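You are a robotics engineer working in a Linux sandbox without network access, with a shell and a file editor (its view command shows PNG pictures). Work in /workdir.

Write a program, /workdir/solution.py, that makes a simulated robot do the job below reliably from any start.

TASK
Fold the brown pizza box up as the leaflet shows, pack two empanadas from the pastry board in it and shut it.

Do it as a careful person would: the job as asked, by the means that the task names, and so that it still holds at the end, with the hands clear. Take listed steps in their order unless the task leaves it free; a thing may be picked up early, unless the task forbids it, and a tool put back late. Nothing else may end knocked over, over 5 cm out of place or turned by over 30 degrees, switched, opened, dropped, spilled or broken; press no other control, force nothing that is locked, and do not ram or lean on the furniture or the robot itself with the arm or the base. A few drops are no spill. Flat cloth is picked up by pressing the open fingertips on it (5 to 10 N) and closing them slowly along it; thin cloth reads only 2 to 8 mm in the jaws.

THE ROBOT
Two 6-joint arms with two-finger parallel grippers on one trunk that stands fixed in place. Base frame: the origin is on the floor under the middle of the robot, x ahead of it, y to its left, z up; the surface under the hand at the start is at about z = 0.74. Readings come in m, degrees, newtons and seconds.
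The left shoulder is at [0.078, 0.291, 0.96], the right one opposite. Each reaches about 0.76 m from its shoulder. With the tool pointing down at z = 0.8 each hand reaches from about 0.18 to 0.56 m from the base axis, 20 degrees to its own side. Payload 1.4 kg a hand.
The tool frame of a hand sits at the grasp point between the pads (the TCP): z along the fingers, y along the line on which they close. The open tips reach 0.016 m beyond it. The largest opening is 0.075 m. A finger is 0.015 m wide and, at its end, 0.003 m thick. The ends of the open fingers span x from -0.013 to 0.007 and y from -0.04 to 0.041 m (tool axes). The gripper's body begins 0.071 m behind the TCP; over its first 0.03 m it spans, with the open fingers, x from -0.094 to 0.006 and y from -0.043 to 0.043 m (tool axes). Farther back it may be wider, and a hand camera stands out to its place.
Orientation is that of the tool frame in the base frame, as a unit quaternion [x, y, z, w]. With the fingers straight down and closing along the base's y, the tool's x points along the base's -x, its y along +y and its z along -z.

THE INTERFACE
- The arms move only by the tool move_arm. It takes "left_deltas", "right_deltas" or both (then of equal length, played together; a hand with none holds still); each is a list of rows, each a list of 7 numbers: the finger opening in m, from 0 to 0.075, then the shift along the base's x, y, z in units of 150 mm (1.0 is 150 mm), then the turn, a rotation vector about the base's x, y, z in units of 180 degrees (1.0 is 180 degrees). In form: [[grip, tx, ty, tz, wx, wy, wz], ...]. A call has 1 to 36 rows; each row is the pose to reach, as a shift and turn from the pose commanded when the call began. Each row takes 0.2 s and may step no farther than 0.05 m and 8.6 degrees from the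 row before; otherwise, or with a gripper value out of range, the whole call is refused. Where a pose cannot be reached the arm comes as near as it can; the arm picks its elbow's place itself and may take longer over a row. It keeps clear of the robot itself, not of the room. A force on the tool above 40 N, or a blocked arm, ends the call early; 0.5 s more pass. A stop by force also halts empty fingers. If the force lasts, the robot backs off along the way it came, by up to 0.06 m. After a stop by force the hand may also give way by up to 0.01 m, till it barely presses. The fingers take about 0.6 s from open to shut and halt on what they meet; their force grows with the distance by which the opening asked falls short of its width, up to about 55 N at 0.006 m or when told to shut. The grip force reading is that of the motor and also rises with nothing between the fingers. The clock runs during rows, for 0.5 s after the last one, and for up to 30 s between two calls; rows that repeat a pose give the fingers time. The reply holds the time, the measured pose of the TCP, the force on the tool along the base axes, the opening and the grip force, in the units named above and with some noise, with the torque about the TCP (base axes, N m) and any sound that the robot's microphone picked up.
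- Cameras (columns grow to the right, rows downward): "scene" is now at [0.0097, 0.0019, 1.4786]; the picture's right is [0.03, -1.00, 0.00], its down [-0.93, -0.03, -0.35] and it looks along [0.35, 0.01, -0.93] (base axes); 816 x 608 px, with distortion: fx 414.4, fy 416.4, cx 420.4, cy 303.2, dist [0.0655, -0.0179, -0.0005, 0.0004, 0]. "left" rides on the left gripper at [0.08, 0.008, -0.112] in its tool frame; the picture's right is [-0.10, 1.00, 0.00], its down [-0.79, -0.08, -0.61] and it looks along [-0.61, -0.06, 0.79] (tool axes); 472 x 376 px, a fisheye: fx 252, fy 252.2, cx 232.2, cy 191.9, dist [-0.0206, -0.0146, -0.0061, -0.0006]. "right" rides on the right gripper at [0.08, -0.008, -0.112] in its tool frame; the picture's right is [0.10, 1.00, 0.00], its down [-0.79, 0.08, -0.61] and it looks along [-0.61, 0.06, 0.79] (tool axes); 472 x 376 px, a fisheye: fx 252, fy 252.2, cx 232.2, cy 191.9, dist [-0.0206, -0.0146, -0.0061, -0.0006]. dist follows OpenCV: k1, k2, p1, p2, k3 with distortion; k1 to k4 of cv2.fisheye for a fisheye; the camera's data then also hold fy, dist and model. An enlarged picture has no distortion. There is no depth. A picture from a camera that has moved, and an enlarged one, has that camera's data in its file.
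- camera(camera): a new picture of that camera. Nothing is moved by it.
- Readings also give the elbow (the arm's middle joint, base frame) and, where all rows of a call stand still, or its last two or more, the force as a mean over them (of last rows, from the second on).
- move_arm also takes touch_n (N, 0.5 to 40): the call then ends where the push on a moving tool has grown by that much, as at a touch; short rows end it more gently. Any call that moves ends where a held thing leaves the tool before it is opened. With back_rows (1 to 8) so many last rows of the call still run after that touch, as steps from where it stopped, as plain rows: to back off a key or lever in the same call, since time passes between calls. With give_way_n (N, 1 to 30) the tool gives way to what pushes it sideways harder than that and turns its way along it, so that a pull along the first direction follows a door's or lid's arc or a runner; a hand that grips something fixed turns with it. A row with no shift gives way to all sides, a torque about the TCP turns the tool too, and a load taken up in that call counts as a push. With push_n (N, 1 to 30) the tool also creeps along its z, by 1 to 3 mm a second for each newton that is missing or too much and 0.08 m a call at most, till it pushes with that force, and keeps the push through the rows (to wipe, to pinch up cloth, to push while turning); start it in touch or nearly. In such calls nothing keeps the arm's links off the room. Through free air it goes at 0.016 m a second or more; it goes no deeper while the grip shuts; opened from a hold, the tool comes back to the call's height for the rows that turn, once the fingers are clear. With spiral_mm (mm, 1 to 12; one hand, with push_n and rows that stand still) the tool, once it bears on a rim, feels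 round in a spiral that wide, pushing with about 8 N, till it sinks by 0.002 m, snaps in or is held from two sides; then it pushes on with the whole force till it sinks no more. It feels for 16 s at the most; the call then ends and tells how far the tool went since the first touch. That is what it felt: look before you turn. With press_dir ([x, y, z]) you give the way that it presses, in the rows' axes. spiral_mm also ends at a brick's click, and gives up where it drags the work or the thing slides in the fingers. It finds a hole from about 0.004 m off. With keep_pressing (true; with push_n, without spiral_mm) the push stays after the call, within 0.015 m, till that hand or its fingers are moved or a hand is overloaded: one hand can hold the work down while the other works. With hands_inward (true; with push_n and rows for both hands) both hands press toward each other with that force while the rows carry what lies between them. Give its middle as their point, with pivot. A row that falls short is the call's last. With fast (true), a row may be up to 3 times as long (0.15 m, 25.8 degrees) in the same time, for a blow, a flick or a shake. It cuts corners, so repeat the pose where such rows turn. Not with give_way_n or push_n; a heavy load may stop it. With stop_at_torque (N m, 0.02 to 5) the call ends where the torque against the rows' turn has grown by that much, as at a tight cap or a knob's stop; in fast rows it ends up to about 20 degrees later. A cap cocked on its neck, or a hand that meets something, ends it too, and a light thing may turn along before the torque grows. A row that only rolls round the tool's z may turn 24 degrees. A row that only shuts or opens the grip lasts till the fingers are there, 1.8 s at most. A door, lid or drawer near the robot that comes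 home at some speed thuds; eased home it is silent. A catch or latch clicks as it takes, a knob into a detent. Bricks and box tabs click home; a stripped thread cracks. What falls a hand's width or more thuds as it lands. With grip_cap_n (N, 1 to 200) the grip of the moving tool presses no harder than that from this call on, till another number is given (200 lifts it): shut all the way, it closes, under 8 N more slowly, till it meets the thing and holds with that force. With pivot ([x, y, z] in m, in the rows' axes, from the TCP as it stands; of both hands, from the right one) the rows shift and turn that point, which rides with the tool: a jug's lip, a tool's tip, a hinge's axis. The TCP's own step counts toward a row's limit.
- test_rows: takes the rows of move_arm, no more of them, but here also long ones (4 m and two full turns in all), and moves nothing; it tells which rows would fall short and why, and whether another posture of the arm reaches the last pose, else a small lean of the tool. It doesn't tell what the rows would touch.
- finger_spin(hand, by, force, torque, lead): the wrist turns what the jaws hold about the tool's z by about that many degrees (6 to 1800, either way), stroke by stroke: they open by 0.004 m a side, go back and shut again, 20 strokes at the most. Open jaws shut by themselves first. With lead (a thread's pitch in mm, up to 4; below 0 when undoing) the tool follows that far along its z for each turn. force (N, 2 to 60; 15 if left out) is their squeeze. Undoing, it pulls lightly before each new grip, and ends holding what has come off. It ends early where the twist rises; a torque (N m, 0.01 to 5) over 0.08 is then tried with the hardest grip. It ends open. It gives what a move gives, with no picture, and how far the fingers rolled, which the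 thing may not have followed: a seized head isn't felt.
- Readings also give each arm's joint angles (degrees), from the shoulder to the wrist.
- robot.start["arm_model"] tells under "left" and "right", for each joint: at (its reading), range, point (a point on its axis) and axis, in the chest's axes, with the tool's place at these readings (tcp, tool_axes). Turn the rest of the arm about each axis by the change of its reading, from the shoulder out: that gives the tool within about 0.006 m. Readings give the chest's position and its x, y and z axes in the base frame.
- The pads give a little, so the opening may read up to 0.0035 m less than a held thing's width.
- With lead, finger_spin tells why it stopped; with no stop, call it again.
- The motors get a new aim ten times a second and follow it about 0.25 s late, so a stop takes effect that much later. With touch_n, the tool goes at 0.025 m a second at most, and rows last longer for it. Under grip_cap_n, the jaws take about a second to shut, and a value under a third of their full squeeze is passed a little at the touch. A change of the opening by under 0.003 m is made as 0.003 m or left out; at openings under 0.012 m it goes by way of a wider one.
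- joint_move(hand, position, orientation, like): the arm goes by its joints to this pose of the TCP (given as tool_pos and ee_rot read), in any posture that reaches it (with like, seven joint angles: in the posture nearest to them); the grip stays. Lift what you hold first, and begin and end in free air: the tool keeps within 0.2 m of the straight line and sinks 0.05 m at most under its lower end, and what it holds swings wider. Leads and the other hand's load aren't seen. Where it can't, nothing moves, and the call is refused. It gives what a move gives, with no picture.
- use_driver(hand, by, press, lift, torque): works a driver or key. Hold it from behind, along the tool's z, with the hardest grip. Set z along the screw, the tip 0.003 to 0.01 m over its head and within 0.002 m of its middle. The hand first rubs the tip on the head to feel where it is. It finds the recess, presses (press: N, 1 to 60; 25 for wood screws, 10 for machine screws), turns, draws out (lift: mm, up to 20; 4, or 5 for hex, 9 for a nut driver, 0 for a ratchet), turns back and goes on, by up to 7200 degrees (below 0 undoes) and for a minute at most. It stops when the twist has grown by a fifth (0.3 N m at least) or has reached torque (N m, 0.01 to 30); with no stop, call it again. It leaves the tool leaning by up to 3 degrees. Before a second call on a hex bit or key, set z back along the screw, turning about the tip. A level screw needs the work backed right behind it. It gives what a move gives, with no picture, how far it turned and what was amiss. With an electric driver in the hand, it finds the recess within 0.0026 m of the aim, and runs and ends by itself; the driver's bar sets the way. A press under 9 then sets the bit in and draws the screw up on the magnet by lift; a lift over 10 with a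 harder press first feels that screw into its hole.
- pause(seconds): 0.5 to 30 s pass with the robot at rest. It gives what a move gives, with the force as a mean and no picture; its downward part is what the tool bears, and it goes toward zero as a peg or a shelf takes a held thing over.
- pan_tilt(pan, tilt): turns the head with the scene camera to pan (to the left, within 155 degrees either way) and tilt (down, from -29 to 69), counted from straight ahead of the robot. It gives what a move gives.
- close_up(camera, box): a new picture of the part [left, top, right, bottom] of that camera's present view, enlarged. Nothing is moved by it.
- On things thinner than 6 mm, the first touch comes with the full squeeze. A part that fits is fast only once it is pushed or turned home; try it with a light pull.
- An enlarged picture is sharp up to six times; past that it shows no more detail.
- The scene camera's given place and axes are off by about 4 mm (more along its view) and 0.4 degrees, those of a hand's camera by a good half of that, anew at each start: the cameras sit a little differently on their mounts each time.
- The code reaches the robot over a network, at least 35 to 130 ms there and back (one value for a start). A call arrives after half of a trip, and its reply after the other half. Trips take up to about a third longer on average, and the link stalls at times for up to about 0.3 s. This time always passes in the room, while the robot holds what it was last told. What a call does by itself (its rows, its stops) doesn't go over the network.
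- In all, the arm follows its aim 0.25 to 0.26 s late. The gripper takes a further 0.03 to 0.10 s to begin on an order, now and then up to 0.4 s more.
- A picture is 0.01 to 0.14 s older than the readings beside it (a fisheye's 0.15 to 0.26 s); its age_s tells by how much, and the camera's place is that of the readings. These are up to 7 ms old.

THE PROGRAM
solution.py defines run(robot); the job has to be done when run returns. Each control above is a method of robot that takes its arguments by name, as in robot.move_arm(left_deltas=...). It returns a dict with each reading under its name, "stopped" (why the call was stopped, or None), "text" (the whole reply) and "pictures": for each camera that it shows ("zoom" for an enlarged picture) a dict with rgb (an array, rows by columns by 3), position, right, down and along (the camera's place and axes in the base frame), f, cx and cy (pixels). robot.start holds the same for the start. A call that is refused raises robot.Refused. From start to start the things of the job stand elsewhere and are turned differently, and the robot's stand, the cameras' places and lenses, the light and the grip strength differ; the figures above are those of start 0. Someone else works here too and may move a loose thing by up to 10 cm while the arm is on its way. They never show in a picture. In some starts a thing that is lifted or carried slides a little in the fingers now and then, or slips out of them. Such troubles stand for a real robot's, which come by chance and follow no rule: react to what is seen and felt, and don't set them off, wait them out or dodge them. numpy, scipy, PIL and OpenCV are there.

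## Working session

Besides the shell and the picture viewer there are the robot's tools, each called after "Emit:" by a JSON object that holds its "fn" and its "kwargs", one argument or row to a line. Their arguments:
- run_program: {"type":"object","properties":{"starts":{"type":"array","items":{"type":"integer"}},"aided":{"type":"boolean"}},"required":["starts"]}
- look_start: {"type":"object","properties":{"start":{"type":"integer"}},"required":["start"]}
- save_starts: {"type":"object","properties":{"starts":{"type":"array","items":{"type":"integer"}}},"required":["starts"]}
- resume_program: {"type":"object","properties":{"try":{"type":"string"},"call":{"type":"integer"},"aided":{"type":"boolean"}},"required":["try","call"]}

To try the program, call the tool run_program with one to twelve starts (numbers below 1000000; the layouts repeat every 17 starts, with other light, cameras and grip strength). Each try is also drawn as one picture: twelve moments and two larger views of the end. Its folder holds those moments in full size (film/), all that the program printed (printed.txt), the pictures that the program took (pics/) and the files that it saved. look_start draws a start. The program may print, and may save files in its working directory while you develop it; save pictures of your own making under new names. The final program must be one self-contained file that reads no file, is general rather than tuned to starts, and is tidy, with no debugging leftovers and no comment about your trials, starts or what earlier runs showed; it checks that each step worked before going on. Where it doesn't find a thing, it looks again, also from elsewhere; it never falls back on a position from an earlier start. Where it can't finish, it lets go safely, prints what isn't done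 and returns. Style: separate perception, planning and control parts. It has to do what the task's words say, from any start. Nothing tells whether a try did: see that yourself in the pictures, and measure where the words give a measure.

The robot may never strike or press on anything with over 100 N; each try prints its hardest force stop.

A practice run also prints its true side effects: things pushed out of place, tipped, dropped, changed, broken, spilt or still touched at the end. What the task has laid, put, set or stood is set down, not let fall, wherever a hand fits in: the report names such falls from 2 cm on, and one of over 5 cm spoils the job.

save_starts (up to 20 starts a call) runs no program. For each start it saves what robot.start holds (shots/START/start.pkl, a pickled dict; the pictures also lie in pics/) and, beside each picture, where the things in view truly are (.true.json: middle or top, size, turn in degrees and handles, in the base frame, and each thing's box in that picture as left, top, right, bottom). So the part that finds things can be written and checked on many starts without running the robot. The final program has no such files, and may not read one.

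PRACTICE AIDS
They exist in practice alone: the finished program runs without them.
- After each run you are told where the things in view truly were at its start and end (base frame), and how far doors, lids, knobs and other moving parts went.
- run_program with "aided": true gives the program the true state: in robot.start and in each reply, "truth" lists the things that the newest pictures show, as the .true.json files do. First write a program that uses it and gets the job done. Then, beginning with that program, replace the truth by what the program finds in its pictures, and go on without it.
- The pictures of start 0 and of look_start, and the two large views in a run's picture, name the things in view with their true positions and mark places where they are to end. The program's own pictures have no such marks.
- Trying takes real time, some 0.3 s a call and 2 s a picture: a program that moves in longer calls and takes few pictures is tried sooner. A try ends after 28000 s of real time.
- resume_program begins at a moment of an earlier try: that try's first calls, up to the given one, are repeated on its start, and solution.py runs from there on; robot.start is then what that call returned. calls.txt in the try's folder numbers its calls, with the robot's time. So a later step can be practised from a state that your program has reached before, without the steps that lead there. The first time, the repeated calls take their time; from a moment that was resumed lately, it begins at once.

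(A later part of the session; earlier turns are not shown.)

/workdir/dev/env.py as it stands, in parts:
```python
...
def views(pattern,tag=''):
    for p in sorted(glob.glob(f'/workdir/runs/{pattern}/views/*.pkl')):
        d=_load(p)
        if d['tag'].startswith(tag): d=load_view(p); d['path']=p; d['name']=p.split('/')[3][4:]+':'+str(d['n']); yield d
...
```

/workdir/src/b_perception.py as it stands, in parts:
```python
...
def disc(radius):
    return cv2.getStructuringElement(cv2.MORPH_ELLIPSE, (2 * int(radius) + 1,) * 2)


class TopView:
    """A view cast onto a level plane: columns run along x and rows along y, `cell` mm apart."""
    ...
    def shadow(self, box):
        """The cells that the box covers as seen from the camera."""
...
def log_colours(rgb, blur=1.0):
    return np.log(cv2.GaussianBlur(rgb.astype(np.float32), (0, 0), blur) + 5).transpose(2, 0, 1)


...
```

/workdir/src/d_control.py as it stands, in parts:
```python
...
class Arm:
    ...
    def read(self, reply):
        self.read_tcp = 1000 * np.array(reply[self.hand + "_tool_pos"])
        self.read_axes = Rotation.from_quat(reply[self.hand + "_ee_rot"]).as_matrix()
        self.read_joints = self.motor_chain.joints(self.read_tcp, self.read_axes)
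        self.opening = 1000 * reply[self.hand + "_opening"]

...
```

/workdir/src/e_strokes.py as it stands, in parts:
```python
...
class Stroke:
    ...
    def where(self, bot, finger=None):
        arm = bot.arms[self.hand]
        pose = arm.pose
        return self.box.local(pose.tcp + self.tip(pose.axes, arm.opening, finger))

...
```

```bash
cd /workdir && cat dev/hooks.py dev/build.py dev/env.py dev/dry2.py
```

```text
# ================================ DEV HOOKS ================================
import pickle as _pickle, time as _time, os as _os, traceback as _tb
np.set_printoptions(precision=1, suppress=True, linewidth=200)
DEV = dict(truth=False, stop=None, resume=None, views=True)
DEV.update(DEV_OPTIONS)
_S = dict(n=0, clock=0.0, truth={}, tbox=None, cpu=_time.process_time(), things=[], offset=None)
_NAMES = {"left side": "near side", "right side": "far side", "left front ear": "near front ear", "right front ear": "far front ear",
          "left back ear": "near back ear", "right back ear": "far back ear", "left lid wing": "near wing", "right lid wing": "far wing",
          "lid flap": "flap"}
_SHORT = {"near side": "NS", "far side": "FS", "near front ear": "NFE", "far front ear": "FFE", "near back ear": "NBE", "far back ear": "FBE",
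          "near wing": "NW", "far wing": "FW", "flap": "FL", "front wall": "W", "wall top": "WT", "inner wall": "IW", "back wall": "BW", "lid": "L"}


def note(*a):
    with open("log.txt", "a") as f:
        print(_S["n"], f"{_S['clock']:.0f}s", *a, file=f)


def _take_truth(reply):
    _S["clock"] = reply.get("clock", _S["clock"])
    fresh = {}
    for t in reply.get("truth", []) or []:
        name = t["name"].replace("brown pizza box", "").strip()
        if t["name"] == "brown pizza box":
            _S["tbox"] = np.array([1000 * t["centre"][0], 1000 * t["centre"][1], t["yaw"], t.get("tilt", 0)])
        elif "now" in t and t["name"].startswith("brown pizza box"):
            fresh[_NAMES.get(name, name)] = t["now"]
    if reply.get("truth"):
        _S["truth"].update(fresh)
        _S["fresh"] = fresh
        _S["things"] = [t for t in reply["truth"] if not t["name"].startswith("brown pizza box")]


_call = Bot.call


def _dev_call(self, name, **arguments):
    cpu = _time.process_time() - _S["cpu"]
    if cpu > 4:
        note(f"cpu {cpu:.1f}")
    reply = _call(self, name, **arguments)
    _S["n"] += 1
    _take_truth(reply)
    for line in reply["text"].splitlines():
        if line.startswith("heard") or "short" in line:
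            note("TEXT", line[:200])
    _S["cpu"] = _time.process_time()
    return reply


Bot.call = _dev_call


def _angles(angles):
    return " ".join(f"{_SHORT[k]}={v:.0f}" for k, v in sorted(angles.items()) if k in _SHORT and abs(v) > 0.45)


def _place():
    return "" if _S["tbox"] is None else f"|{_S['tbox'][0]:.0f},{_S['tbox'][1]:.0f},{_S['tbox'][2]:.0f}" + (f" tilt{_S['tbox'][3]}" if _S["tbox"][3] else "")


def note_move(bot, stroke):
    arm = bot.arms[stroke.hand]
    aim, pose = arm.aim, arm.pose
    note("  ", type(stroke).__name__, stroke.hand[0], "tip", stroke.box.local(pose.tcp + pose.axes @ TIP), "goal",
         np.round(stroke.box.local(aim.tcp + aim.axes @ TIP)).astype(int), "F", np.round(aim.wrench[:3] @ stroke.box.axes).astype(int),
         f"o{arm.opening:.0f}", _angles({k: v for k, v in _S.get("fresh", {}).items() if abs(v - _S.get("shown", {}).get(k, 0)) > 0.6}), _place())
    _S["shown"] = {**_S.get("shown", {}), **{k: v for k, v in _S.get("fresh", {}).items() if abs(v - _S.get("shown", {}).get(k, 0)) > 0.6}}


class _Pickler(_pickle.Pickler):
    def persistent_id(self, obj):
        if isinstance(obj, type) and globals().get(obj.__name__) is obj:
            return obj.__name__
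        if obj is _S.get("robot"):
            return "ROBOT"


class _Unpickler(_pickle.Unpickler):
    def persistent_load(self, name):
        return _S["robot"] if name == "ROBOT" else globals()[name]


def _dump(obj, path):
    with open(path, "wb") as f:
        _Pickler(f, 4).dump(obj)


def _load(path):
    with open(path, "rb") as f:
        return _Unpickler(f).load()


class _Stop(BaseException):
    pass


def note_step(job, step):
    note("STEP", step.what, "box", job.box.place, _angles(job.box.angles), "TRUE", _angles(_S["truth"]), _place())
    if DEV["views"]:
        _dump((job, {k: v for k, v in _S.items() if k != "robot"}), f"ck_{_S['n']}.pkl")
    if DEV["stop"] and DEV["stop"] in step.what:
        raise _Stop()


def note_look(job, tag, box, watch):
    fresh = _S.get("fresh", {})
    errors = " ".join(f"{_SHORT[k]}:{box.angles[k]:.0f}/{fresh[k]:.0f}" + "!" * int(abs(box.angles[k] - fresh[k]) > 5) if k in fresh else f"{_SHORT[k]}:{box.angles[k]:.0f}/?"
                      for k in (watch or {}))
    note(tag.upper(), box.place, errors, "" if _S["tbox"] is None else f"err{box.place - _S['tbox'][:3]}")
    if DEV["truth"] and (tag == "look" or watch):
        box.angles.update({k: v for k, v in _S["truth"].items() if k in (watch or {})})
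        box._frames = None


def note_view(eyes, tag, view, box, watch=None, guess=None):
    if DEV["views"]:
        v = copy.copy(view)
        v.rgb, v.hidden = cv2.imencode('.png', view.rgb, [cv2.IMWRITE_PNG_COMPRESSION, 1])[1], (np.packbits(view.hidden), view.hidden.shape)
        _os.makedirs("views", exist_ok=True)
        _dump(dict(tag=tag, view=v, box=box, watch=watch, guess=guess, truth=dict(_S["truth"]), fresh=dict(_S.get("fresh", {})), tbox=_S["tbox"],
                   things=_S["things"], n=_S["n"]), f"views/{_S['n']:03d}.pkl")


def dev_empanadas(eyes, view, box):
    found = find_empanadas(view, box.origin[2] + BOARD_HEIGHT, *WORKSPACE)
    true = [Empanada(1000 * np.array(t["centre"][:2]), t["yaw"] % 180, 1000 * t["foot_top_z"][0]) for t in _S["things"] if t["name"] == "empanada"]
    note("empanadas", [(e.middle, round(e.yaw)) for e in found], "TRUE", [(e.middle, round(e.yaw)) for e in true])
    if true and "board" not in _S:
        _S["board"] = True
        if DEV["views"]:
            note_view(eyes, "board", eyes.scene(np.r_[np.mean([e.middle for e in true], 0), 760], 190), box, {}, {})
    return true or found


_relocate = Job.relocate


def _dev_relocate(self):
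    if DEV["stop"] == "relocate":
        _dump((self, {k: v for k, v in _S.items() if k != "robot"}), f"ck_{_S['n']}.pkl")
        raise _Stop()
    return _relocate(self)


Job.relocate = _dev_relocate
_run = run


def run(robot):
    _S["robot"] = robot
    _take_truth(robot.start)
    try:
        if DEV["resume"]:
            job, state = _load(DEV["resume"])
            _S.update(state)
            fresh = Job.__new__(Job)
            if DEV.get("steps", True):
                names = [s.what for s in job.steps]
                job.steps = [s for s in make_steps() if s.what in names]
            for arm in job.bot.arms.values():
                arm.read(robot.start)
            exec(DEV.get("do", ""), globals(), dict(job=job))
            try:
                job.work()
            except GiveUp as reason:
                note("GAVE UP", reason)
                print("gave up", reason)
        else:
            _run(robot)
        note("END", "TRUE", _angles(_S["truth"]), _place())
    except _Stop:
        note("STOPPED")
    except Exception:
        note("CRASH", _tb.format_exc())
        print("CRASH", _tb.format_exc()[-400:])
import sys,re,ast
parts='a_base b_perception c_kinematics d_control d_eyes e_strokes f_planning g_job'.split()
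src=''.join(open(f'/workdir/src/{p}.py').read() for p in parts)
def dev(options):
    return src+f'\nDEV_OPTIONS = {options!r}\n'+open('/workdir/dev/hooks.py').read()
def final():
    lines=[l for l in src.split('\n') if not re.search(r'\bnote(_\w+)?\(',l)]
    out='\n'.join(lines)
    out=re.sub(r'except Setback as setback:','except Setback:',out)
    ast.parse(out); assert 'dev_' not in out
    return out
if __name__=='__main__':
    if sys.argv[1:2]==['final']: text=final()
    else:
        o={}
        for a in sys.argv[1:]:
            k,v=a.split('=',1); o[k]={'1':True,'0':False}.get(v,v)
        text=dev(o)
    ast.parse(text); open('/workdir/solution.py','w').write(text); print('built',text.count('\n'),'lines')
import sys,os,pickle,json,time,numpy as np
sys.path.insert(0,'/workdir/dev'); import build
os.makedirs('/tmp/env',exist_ok=True); os.chdir('/tmp/env')
exec(compile(build.dev(dict(views=False)),'solution.py','exec'))
def start_of(st): return pickle.load(open(f'/workdir/shots/{st}/start.pkl','rb'))
class Free:
    def clear_of(s,*a): return True
    def on_table(s,*a): return True
def all_needs():
    needs,angles=[],{}
    for step in make_steps():
        needs+=[(step.what[:26]+f' {i}',step.teams,{**angles,**stage}) for i,stage in enumerate(step.stages)]
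        angles={**angles,**step.result}
    return needs
def why(P,stroke,spare):
    arm,keys=P.arms[stroke.hand],stroke.keys(); out=[]
    aims=[stroke.hover(),*keys] if type(stroke).hover is not Stroke.hover else keys
    for i,aim in enumerate(aims):
        q=arm.chain.joints(aim.tcp,aim.axes); qp=arm.pushing(q,aim.wrench)
        for tag,qq,m in (('q',q,4+2*spare),('qp',qp,2+2*spare)):
            room=np.degrees(np.minimum(qq-arm.chain.limits[:,0],arm.chain.limits[:,1]-qq))
            if room.min()<m: out.append(f'k{i}:{tag}j{room.argmin()}={room.min():.0f}')
        sh=Shape(arm.chain.linkage(q),aim.opening); sp=Shape(arm.chain.linkage(qp),aim.opening)
        if min(sh.shelf_gap,sp.shelf_gap)<8*spare: out.append(f'k{i}:shelf={min(sh.shelf_gap,sp.shelf_gap):.0f}')
        if not P.surroundings.clear_of(sh.hand,8+6*spare,stroke.on_board): out.append(f'k{i}:things')
        if not P.surroundings.on_table(sh.hand,5*spare): out.append(f'k{i}:offtable')
        b=aim.box or stroke.box
        if b.distance(sh.above_tips,stroke.touches)<0.8:
            out.append(f'k{i}:card '+','.join(f'{n}={b.distance(sh.above_tips,[m for m in PANELS if m!=n]):.1f}' for n in PANELS if n not in stroke.touches and b.distance(sh.above_tips,[m for m in PANELS if m!=n])<0.8))
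    return out
def explain(P,teams,spare,n=3):
    for team in teams:
        ok=[]
        for role in team:
            role=sorted(role,key=lambda s:s.cost); good=[s for s in role if P.shapes(s,spare)]; ok.append(good)
            print('    role',type(role[0]).__name__,role[0].hand,len(good),'of',len(role))
            if not good:
                for s in role[:n]: print('       ',s,why(P,s,spare))
        if len(ok)==2 and all(ok):
            res=[]
            for a in ok[0][:8]:
                for b in ok[1][:8]:
                    f,s=P.shapes(a,spare),P.shapes(b,spare)
                    g=[round(min(p.gap(q) for p,q in zip(x,y))) for x,y in itertools.zip_longest(f,s,fillvalue=s[-1])]; res.append((min(g),g,a,b))
            print('       best gap',max(res,key=lambda r:r[0]))
import glob
from PIL import Image, ImageDraw
def load_view(path):
    d=_load(path); v=d['view']; run=os.path.dirname(os.path.dirname(path))
    calls=[int(l.split()[0]) for l in open(run+'/calls.txt') if 'camera' in l or 'close_up' in l]
    fs=sorted((f for f in glob.glob(f"{run}/pics/*.png") if '/000_' not in f),key=lambda f:int(os.path.basename(f).split('_')[0]))
    v.rgb=np.array(Image.open(fs[calls.index(d['n'])]).convert('RGB')) if v.rgb is None else cv2.imdecode(v.rgb,1)
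    bits,shape=v.hidden; v.hidden=np.unpackbits(bits)[:shape[0]*shape[1]].reshape(shape); return d
def views(pattern,tag=''):
    for p in sorted(glob.glob(f'/workdir/runs/{pattern}/views/*.pkl')):
        d=_load(p)
        if d['tag'].startswith(tag): d=load_view(p); d['path']=p; d['name']=p.split('/')[3][4:]+':'+str(d['n']); yield d
def bright(rgb):
    a=rgb.astype(float); g=min(2.5,max(1,235/np.percentile(a,99))); return (255*np.clip(a*g/255,0,1)**0.85).astype('u1')
def overlay(view,box,colour=(0,255,0),img=None,k=1):
    if img is None:
        img=bright(view.rgb); img[view.hidden>0]=img[view.hidden>0]*0.7+(0,0,60); img=cv2.resize(img,None,fx=k,fy=k,interpolation=cv2.INTER_CUBIC)
    for c in box.corners().values():
        rim=np.vstack([np.linspace(a,b,5) for a,b in zip(c,np.roll(c,-1,0))])
        cv2.polylines(img,[np.round(((view.project(rim)+.5)*k-.5)*8).astype(np.int32)],True,colour,1,cv2.LINE_AA,shift=3)
    return img
def sheet(imgs,cols,W,path='/workdir/pics/s.png'):
    H=int(W*imgs[0][1].shape[0]/imgs[0][1].shape[1]); S=Image.new('RGB',(W*cols,H*((len(imgs)+cols-1)//cols)))
    for i,(name,im) in enumerate(imgs):
        im=Image.fromarray(np.ascontiguousarray(im)); k=min(W/im.width,H/im.height); im=im.resize((int(im.width*k),int(im.height*k)),Image.LANCZOS)
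        ImageDraw.Draw(im).text((3,3),str(name),fill='yellow'); S.paste(im,(i%cols*W,i//cols*H))
    S.save(path)
"""dry run: python3 dev/dry2.py START... ; perfect arms, predicted box"""
import sys,os,pickle,json,time,numpy as np
sys.path.insert(0,'/workdir/dev'); import build
def one(st):
    os.makedirs(f'/tmp/dry/{st}',exist_ok=True); os.chdir(f'/tmp/dry/{st}'); open('log.txt','w')
    G={'__name__':'__main__'}; exec(compile(build.dev(dict(views=False)),'solution.py','exec'),G); g=type('g',(),G)
    start=pickle.load(open(f'/workdir/shots/{st}/start.pkl','rb')); T=json.load(open(f'/workdir/shots/{st}/pics/000_scene.true.json'))['things']
    tb=[t for t in T if t['name']=='brown pizza box'][0]
    W=dict(box=g.Box((1000*tb['centre'][0],1000*tb['centre'][1],740),tb['yaw']),stroke=None,t=0,pics=0,gap=(99,0))
    W['emp']=[g.Empanada(1000*np.array(t['centre'][:2]),t['yaw']%180,754) for t in T if t['name']=='empanada']
    class Refused(Exception): pass
    class Fake:
        def __init__(s): s.start=start; s.Refused=Refused
        def __getattr__(s,name):
            def f(**k):
                bot=sys._getframe(1).f_locals['self']; r=dict(text='',stopped=None)
                if name=='move_arm': W['t']+=0.6+0.2*len(k.get('left_deltas') or k['right_deltas'])
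                r['clock']=W['t']
                for n,a in bot.arms.items():
                    l=a.motor_chain.linkage(a.goal[0]-a.offsets+a.PLAY*a.sense); r[n+'_tool_pos']=l.tcp/1000; r[n+'_ee_rot']=g.Rotation.from_matrix(l.axes).as_quat()
                    kind=type(W['stroke']).__name__
                    r[n+'_opening']=(a.goal[1] if a.goal[1]>=0 else {'FirstLift':66,'Pick':44,'Place':44}.get(kind,9))/1000
                    if kind=='Curl' and a.goal[1]==50: r[n+'_opening']=(W['stroke'].inset+W['stroke'].underside(0,W['stroke'].angle+6,W['stroke'].length)[0])/1000
                if type(W['stroke']).__name__=='FrontWall' and bot.arms['right'].goal[1]<0 and bot.arms['right'].goal[2][2]<-15: r['text']='heard: click, click'
                return r
            return f
    play=g.Bot.play
    def play2(self,paths,cap=None):
        N=max(map(len,paths.values()))
        for i in range(0,N,2):
            sh=[g.Shape(a.chain.linkage(x[0]),x[1]) for n,a in self.arms.items() for x in [paths[n][min(i,len(paths[n])-1)] if n in paths else a.goal]]
            gap=sh[0].gap(sh[1]); sg=min(s.shelf_gap for s in sh)
            if gap<8 or sg<-5: G['note']('CLOSE',round(gap),round(min(sg,99)),W['stroke']); break
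        return play(self,paths,cap)
    g.Bot.play=play2
    E=g.Eyes
    def scene(self,*a):
        v=g.View(start['pictures']['scene']); arms=[g.Arm(h,start) for h in g.HANDS]
        v.hide([E.SHELF]+[s for a in arms for s in a.shape.solids()],3); return v
    def cp(b): return g.Box(b.origin,b.yaw,b.angles)
    def pic(x): W['pics']+=1; return x
    E.find_blank=lambda self,table: pic(cp(W['box']))
    E.box_from_above=lambda self,*a,**k: pic(cp(W['box']))
    E.box_from_hand=lambda self,*a,**k: pic(cp(W['box']))
    E.sight_hand=lambda self,h,box: pic([(self.bot.arms[h].joints-self.bot.arms[h].offsets,self.bot.arms[h].pose.tcp+0.01,self.bot.arms[h].pose.axes)])
    box0=W['box']; emp0=list(W['emp'])
    def table(self,box,*a):
        if 'sur' not in W: W['sur']=g.Surroundings(scene(self),box0,emp0,*a)
        return pic((list(W['emp']),W['sur']))
    E.table=table; E.empanada_under=lambda self,h,e,*a: pic(e)
    def after(cls,fn):
        run=cls.run
        def r(self,bot,*a): W['stroke']=self; out=run(self,bot,*a); fn(self); return out
        cls.run=r
    def fold(d): W['box']=W['box'].folded(d)
    after(g.FirstLift,lambda s: fold({s.panel:18 if 'wall' not in s.panel and 'side' not in s.panel else 10}))
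    after(g.Curl,lambda s: fold({s.panel:90 if s.panel=='flap' and s.angle>22 else s.angle*1.3+5}))
    after(g.Sweep,lambda s: fold({s.panel:86,**{e:-20 for e in s.touches[1:]}}))
    after(g.EarFold,lambda s: fold({s.ear:87,s.side:76}))
    after(g.Straighten,lambda s: fold({s.panel:86}))
    after(g.FrontWall,lambda s: fold(g.CloseFront.result))
    after(g.RaiseLid,lambda s: fold({'back wall':31}))
    def moved(s): W['box']=W['box'].placed(*s.way[-1].place)
    after(g.Drag,moved); after(g.Tow,moved)
    after(g.Pick,lambda s: W.update(emp=[e for e in W['emp'] if e is not s.empanada]))
    after(g.Place,lambda s: W['emp'].append(g.Empanada(s.box.point((*s.spot,0))[:2],s.box.yaw+90,743)))
    tw,ph=g.ShutLid.tuck_wings,g.ShutLid.press_home
    g.ShutLid.tuck_wings=lambda self,*a:(W.update(stroke=a[1]),tw(self,*a),fold(self.stages[1]))
    g.ShutLid.press_home=lambda self,*a:(W.update(stroke=a[1]),ph(*a),fold(self.result))
    t0=time.time(); G['run'](Fake()); log=open('log.txt').read().split('\n')
    print('start',st,f"calls {G['_S']['n']} pics {W['pics']} robot {W['t']:.0f}s cpu {time.time()-t0:.0f}s")
    for l in log:
        if any(k in l for k in ('SETBACK','relocation','CLOSE','cpu','route','Error','GAVE')): print('   ',l[:200])
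for st in sys.argv[1:]: one(int(st))
```

```bash
cd /workdir && cat dev/t7.py dev/t8.py dev/t6.py; ls runs | tail -14; ls runs/071*17*/views
```

```text
exec(open('/workdir/dev/env.py').read())
out=[]; seen=set()
for d in views(sys.argv[1],'whole'):
    if d['name'].split(':')[0] in seen: continue
    seen.add(d['name'].split(':')[0])
    v,box=d['view'],d['box']; E=[Empanada(1000*np.array(t['centre'][:2]),t['yaw']%180,754) for t in d['things'] if t['name']=='empanada']
    rim=np.vstack(list(box.corners().values())); S=Surroundings(v,box,E,rim[:,0].min()-16,rim[:,1].max()+16)
    top=TopView(v,740,*WORKSPACE,2); img=bright(top.rgb); img[~top.seen]=img[~top.seen]*0.6+(0,0,70)
    for m,c in ((S.heights>0,(255,0,0)),(S.board,(0,255,0))):
        cs,_=cv2.findContours(cv2.resize(m.astype('u1'),img.shape[1::-1],interpolation=cv2.INTER_NEAREST),cv2.RETR_LIST,cv2.CHAIN_APPROX_NONE); cv2.drawContours(img,cs,-1,c,1)
    img[:,max(0,int((S.nearest-100)/2))]=(255,255,0); img[min(674,int((S.leftmost+650)/2))]=(255,255,0)
    out.append((d['name'],img.transpose(1,0,2)[::-1,::-1]))
sheet(out,3,620)
exec(open('/workdir/dev/env.py').read())
out=[]
for d in views('071*','board'):
    v=d['view']; E=np.array([t['centre'][:2] for t in d['things'] if t['name']=='empanada'])*1000; c=E.mean(0)
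    top=TopView(v,766,c-135,c+135,1); r,g,b=log_colours(top.rgb,1.2)
    f=lambda x,lo,hi:np.dstack([np.clip((x-lo)/(hi-lo)*255,0,255).astype('u1')]*3)
    out.append((d['name'],np.hstack([top.rgb,f(r-b,0,2)])))
    m=np.zeros(r.shape,'u1')
    for e in E: cv2.circle(m,tuple((e-c+135).astype(int).tolist()),12,1,-1)
    k=np.zeros(r.shape,'u1'); cv2.circle(k,(135,135),9,1,-1)
    print(d['name'],'emp',*(np.percentile((r-b)[m>0],[5,50,95])*100).round(),'board',*(np.percentile((r-b)[k>0],[5,50,95])*100).round(),' g-b',*(np.percentile((g-b)[m>0],[5,50])*100).round(),(np.median((g-b)[k>0])*100).round())
sheet(out,3,600)
exec(open('/workdir/dev/env.py').read())
out=[]
for d in list(views('071_start18','sight'))[:8]:
    v,box=d['view'],d['box']; a=aim_at_blank(v,box); *m,n=sight_blank(a,box)
    img=overlay(v,box,(255,0,0)); overlay(a.moved(*m),box,(0,255,0),img); out.append((d['name']+f' {n}',img))
sheet(out,4,450)
069_start16
070_start16
071_start17
071_start18
071_start19
071_start20
071_start21
071_start22
071_start23
071_start24
071_start26
071_start27
071_start28
071_start32
005.pkl
006.pkl
007.pkl
008.pkl
011.pkl
013.pkl
016.pkl
018.pkl
020.pkl
022.pkl
```

```bash
cd /workdir && python3 dev/t7.py '071*'
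```

```text
(no output)
```

View /workdir/pics/s.png

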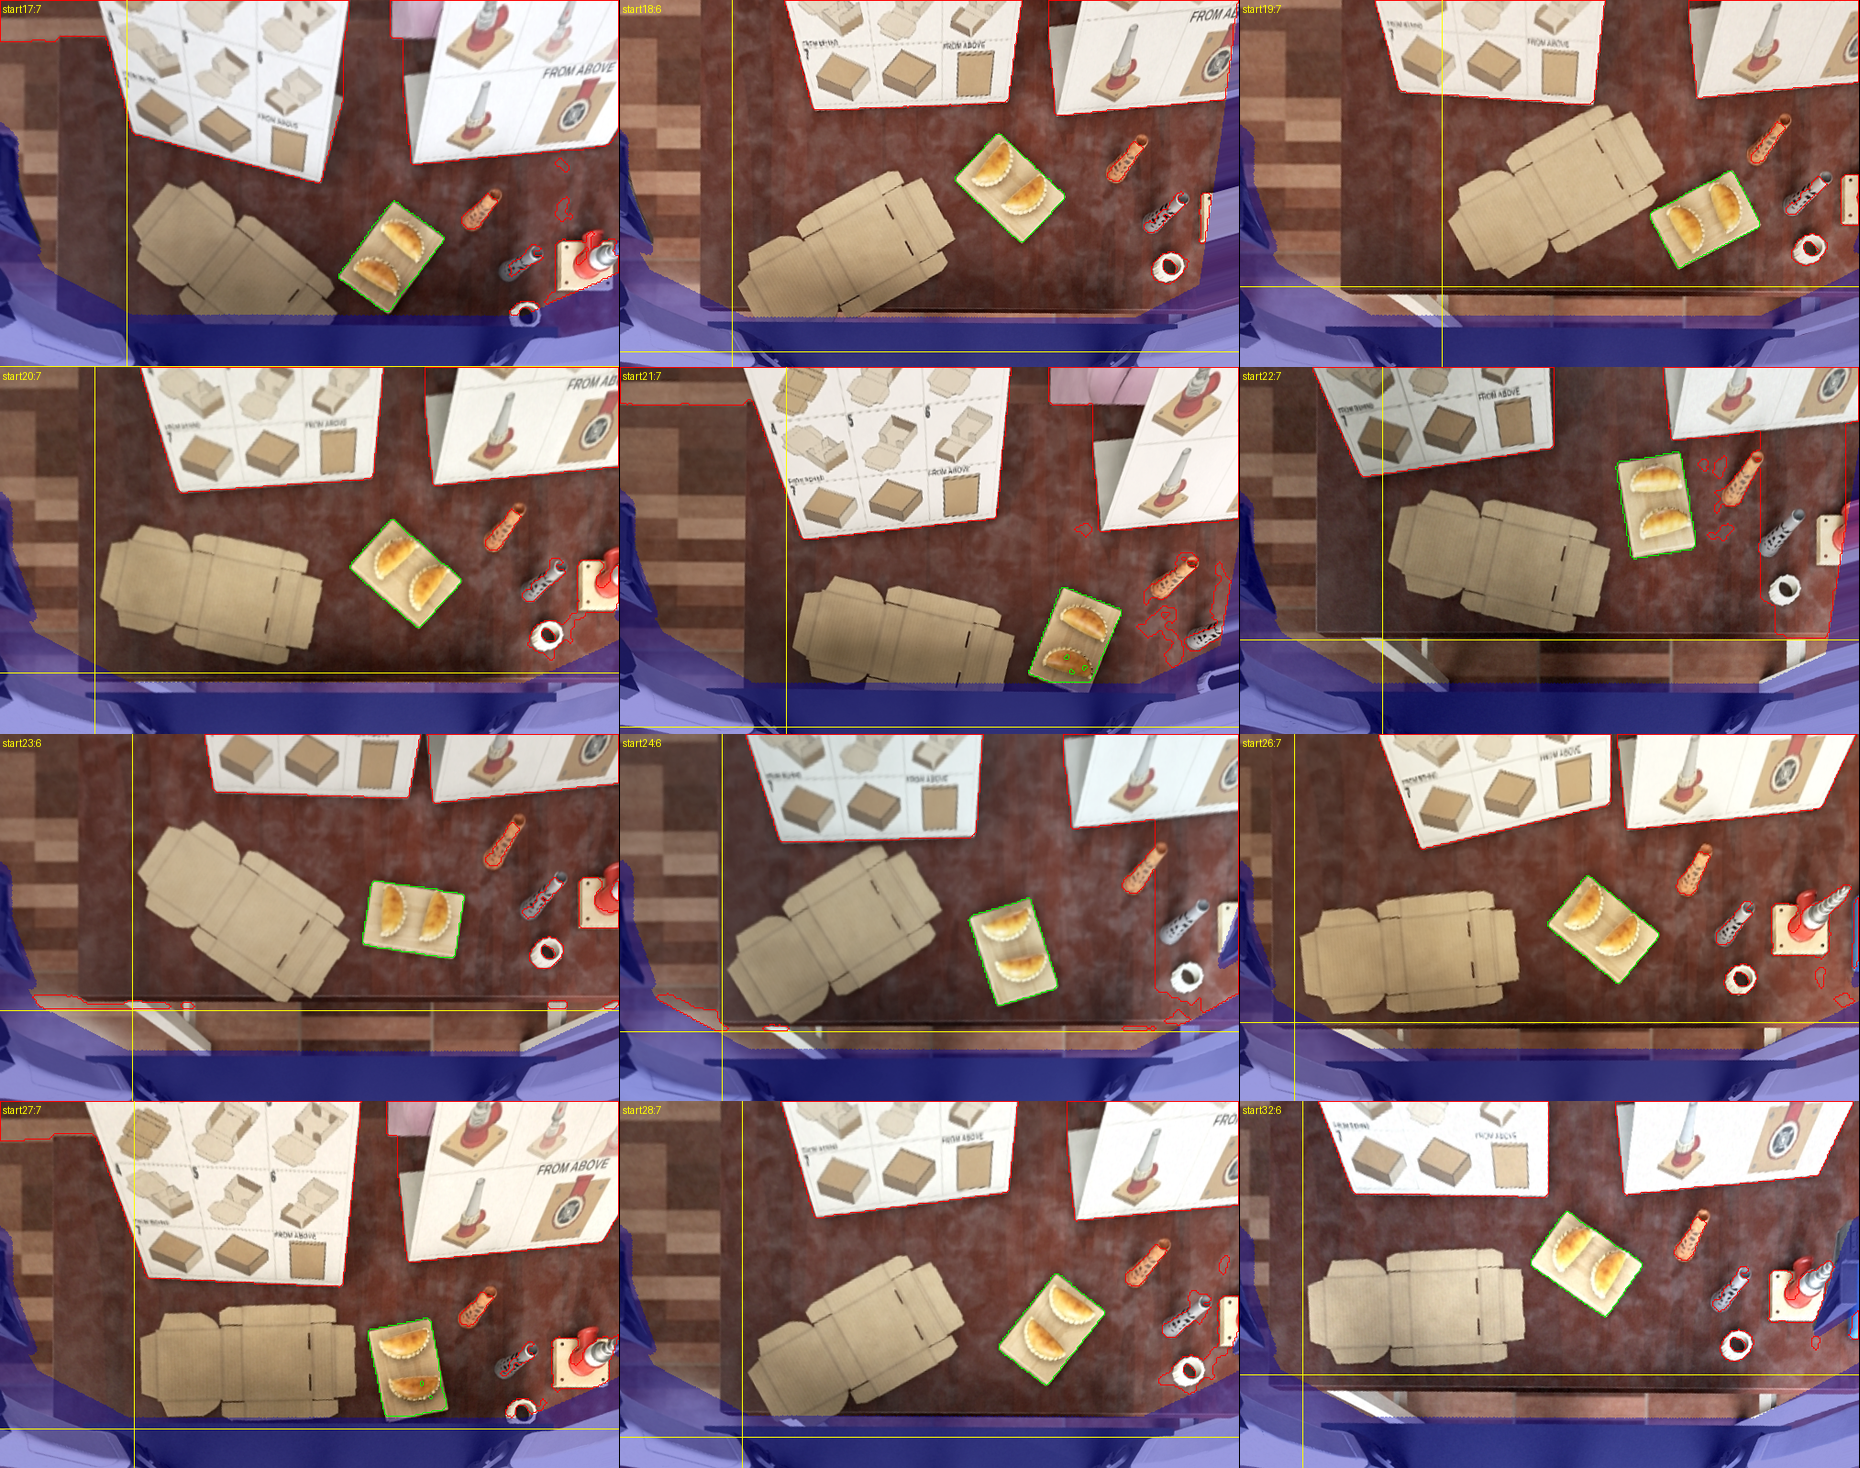

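```bash
cd /workdir && cat > dev/t9.py <<'E'
exec(open('/workdir/dev/env.py').read())
def profile(v,box,axis,low,high):
    top=TopView(v,740,low,high,2); r,g,b=log_colours(top.rgb,0.8)
    bad=(~top.seen)|(cv2.dilate(top.shadow(box),disc(5))>0)|(g>np.log(150))
    ch=np.stack([g,2*(r-g)]); xy=top.xy[...,axis]
    if axis==1: ch=ch.transpose(0,2,1); bad=bad.T; xy=xy.T
    step=np.abs(ch[:,:,4:]-ch[:,:,:-4]).sum(0); step=cv2.dilate(step,np.ones((1,3)))
    bad=cv2.dilate(bad.astype('u1'),np.ones((1,7)))[:,2:-2]>0
    pos=xy[0,2:-2]
    return pos,np.array([np.percentile(s[~m],35) if (~m).sum()>40 else np.nan for s,m in zip(step.T,bad.T)])
seen=set()
for d in views('071*','whole'):
    n=d['name'].split(':')[0]
    if n in seen: continue
    seen.add(n); v,box=d['view'],d['box']
    x,p=profile(v,box,0,(150,-300),(400,400)); ok=~np.isnan(p); base=np.nanmedian(p[x>320])
    k=np.where(p>2.5*base)[0]
    y,q=profile(v,box,1,(300,250),(640,700)); b2=np.nanmedian(q[y<420]); k2=np.where(q>2*b2)[0]
    print(n,'first seen',x[ok][0],f'base {base:.3f} max table {np.nanmax(p[x>320]):.3f}','edge',(x[k[-1]],round(float(np.nanmax(p[max(0,k[-1]-5):k[-1]+1])),2)) if len(k) else None,f'| base {b2:.3f}',[(int(y[i]),round(float(q[i]),2)) for i in k2[:5]])
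E
python3 dev/t9.py
```

```text
start17 first seen 218 base 0.117 max table 0.154 edge None | base 0.121 [(324, 0.27), (326, 0.33), (328, 0.32), (330, 0.35), (332, 0.35)]
start18 first seen 214 base 0.125 max table 0.165 edge (np.int64(232), 1.74) | base 0.145 [(520, 0.33), (522, 0.37), (524, 0.37), (526, 0.36), (528, 0.31)]
start19 first seen 218 base 0.121 max table 0.182 edge (np.int64(274), 1.78) | base 0.131 [(474, 0.45), (476, 0.57), (478, 0.57), (480, 0.57), (482, 0.53)]
start20 first seen 218 base 0.141 max table 0.224 edge (np.int64(222), 1.57) | base 0.117 [(524, 0.31), (526, 0.33), (528, 0.35), (530, 0.37), (532, 0.32)]
start21 first seen 216 base 0.088 max table 0.156 edge None | base 0.100 [(420, 0.32), (422, 0.5), (424, 0.63), (426, 0.63), (428, 0.63)]
start22 first seen 216 base 0.135 max table 0.954 edge (np.int64(324), 1.36) | base 0.142 [(526, 0.44), (528, 0.45), (530, 0.48), (532, 0.48), (534, 0.5)]
start23 first seen 214 base 0.108 max table 1.521 edge (np.int64(334), 1.4) | base 0.112 [(524, 0.24), (526, 0.25), (528, 0.25), (530, 0.24)]
start24 first seen 218 base 0.134 max table 0.188 edge (np.int64(280), 1.17) | base 0.099 [(476, 0.29), (478, 0.34), (480, 0.35), (482, 0.35), (484, 0.36)]
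start26 first seen 220 base 0.133 max table 0.185 edge (np.int64(276), 1.58) | base 0.106 [(622, 0.3), (624, 0.32), (626, 0.32), (628, 0.41), (630, 0.42)]
start27 first seen 216 base 0.160 max table 0.271 edge None | base 0.109 [(576, 0.28), (578, 0.37), (580, 0.37), (582, 0.48), (584, 0.41)]
start28 first seen 218 base 0.132 max table 0.335 edge (np.int64(388), 0.33) | base 0.121 [(476, 0.3), (478, 0.33), (480, 0.36), (482, 0.37), (484, 0.32)]
start32 first seen 216 base 0.134 max table 0.174 edge (np.int64(282), 1.61) | base 0.160 []
```

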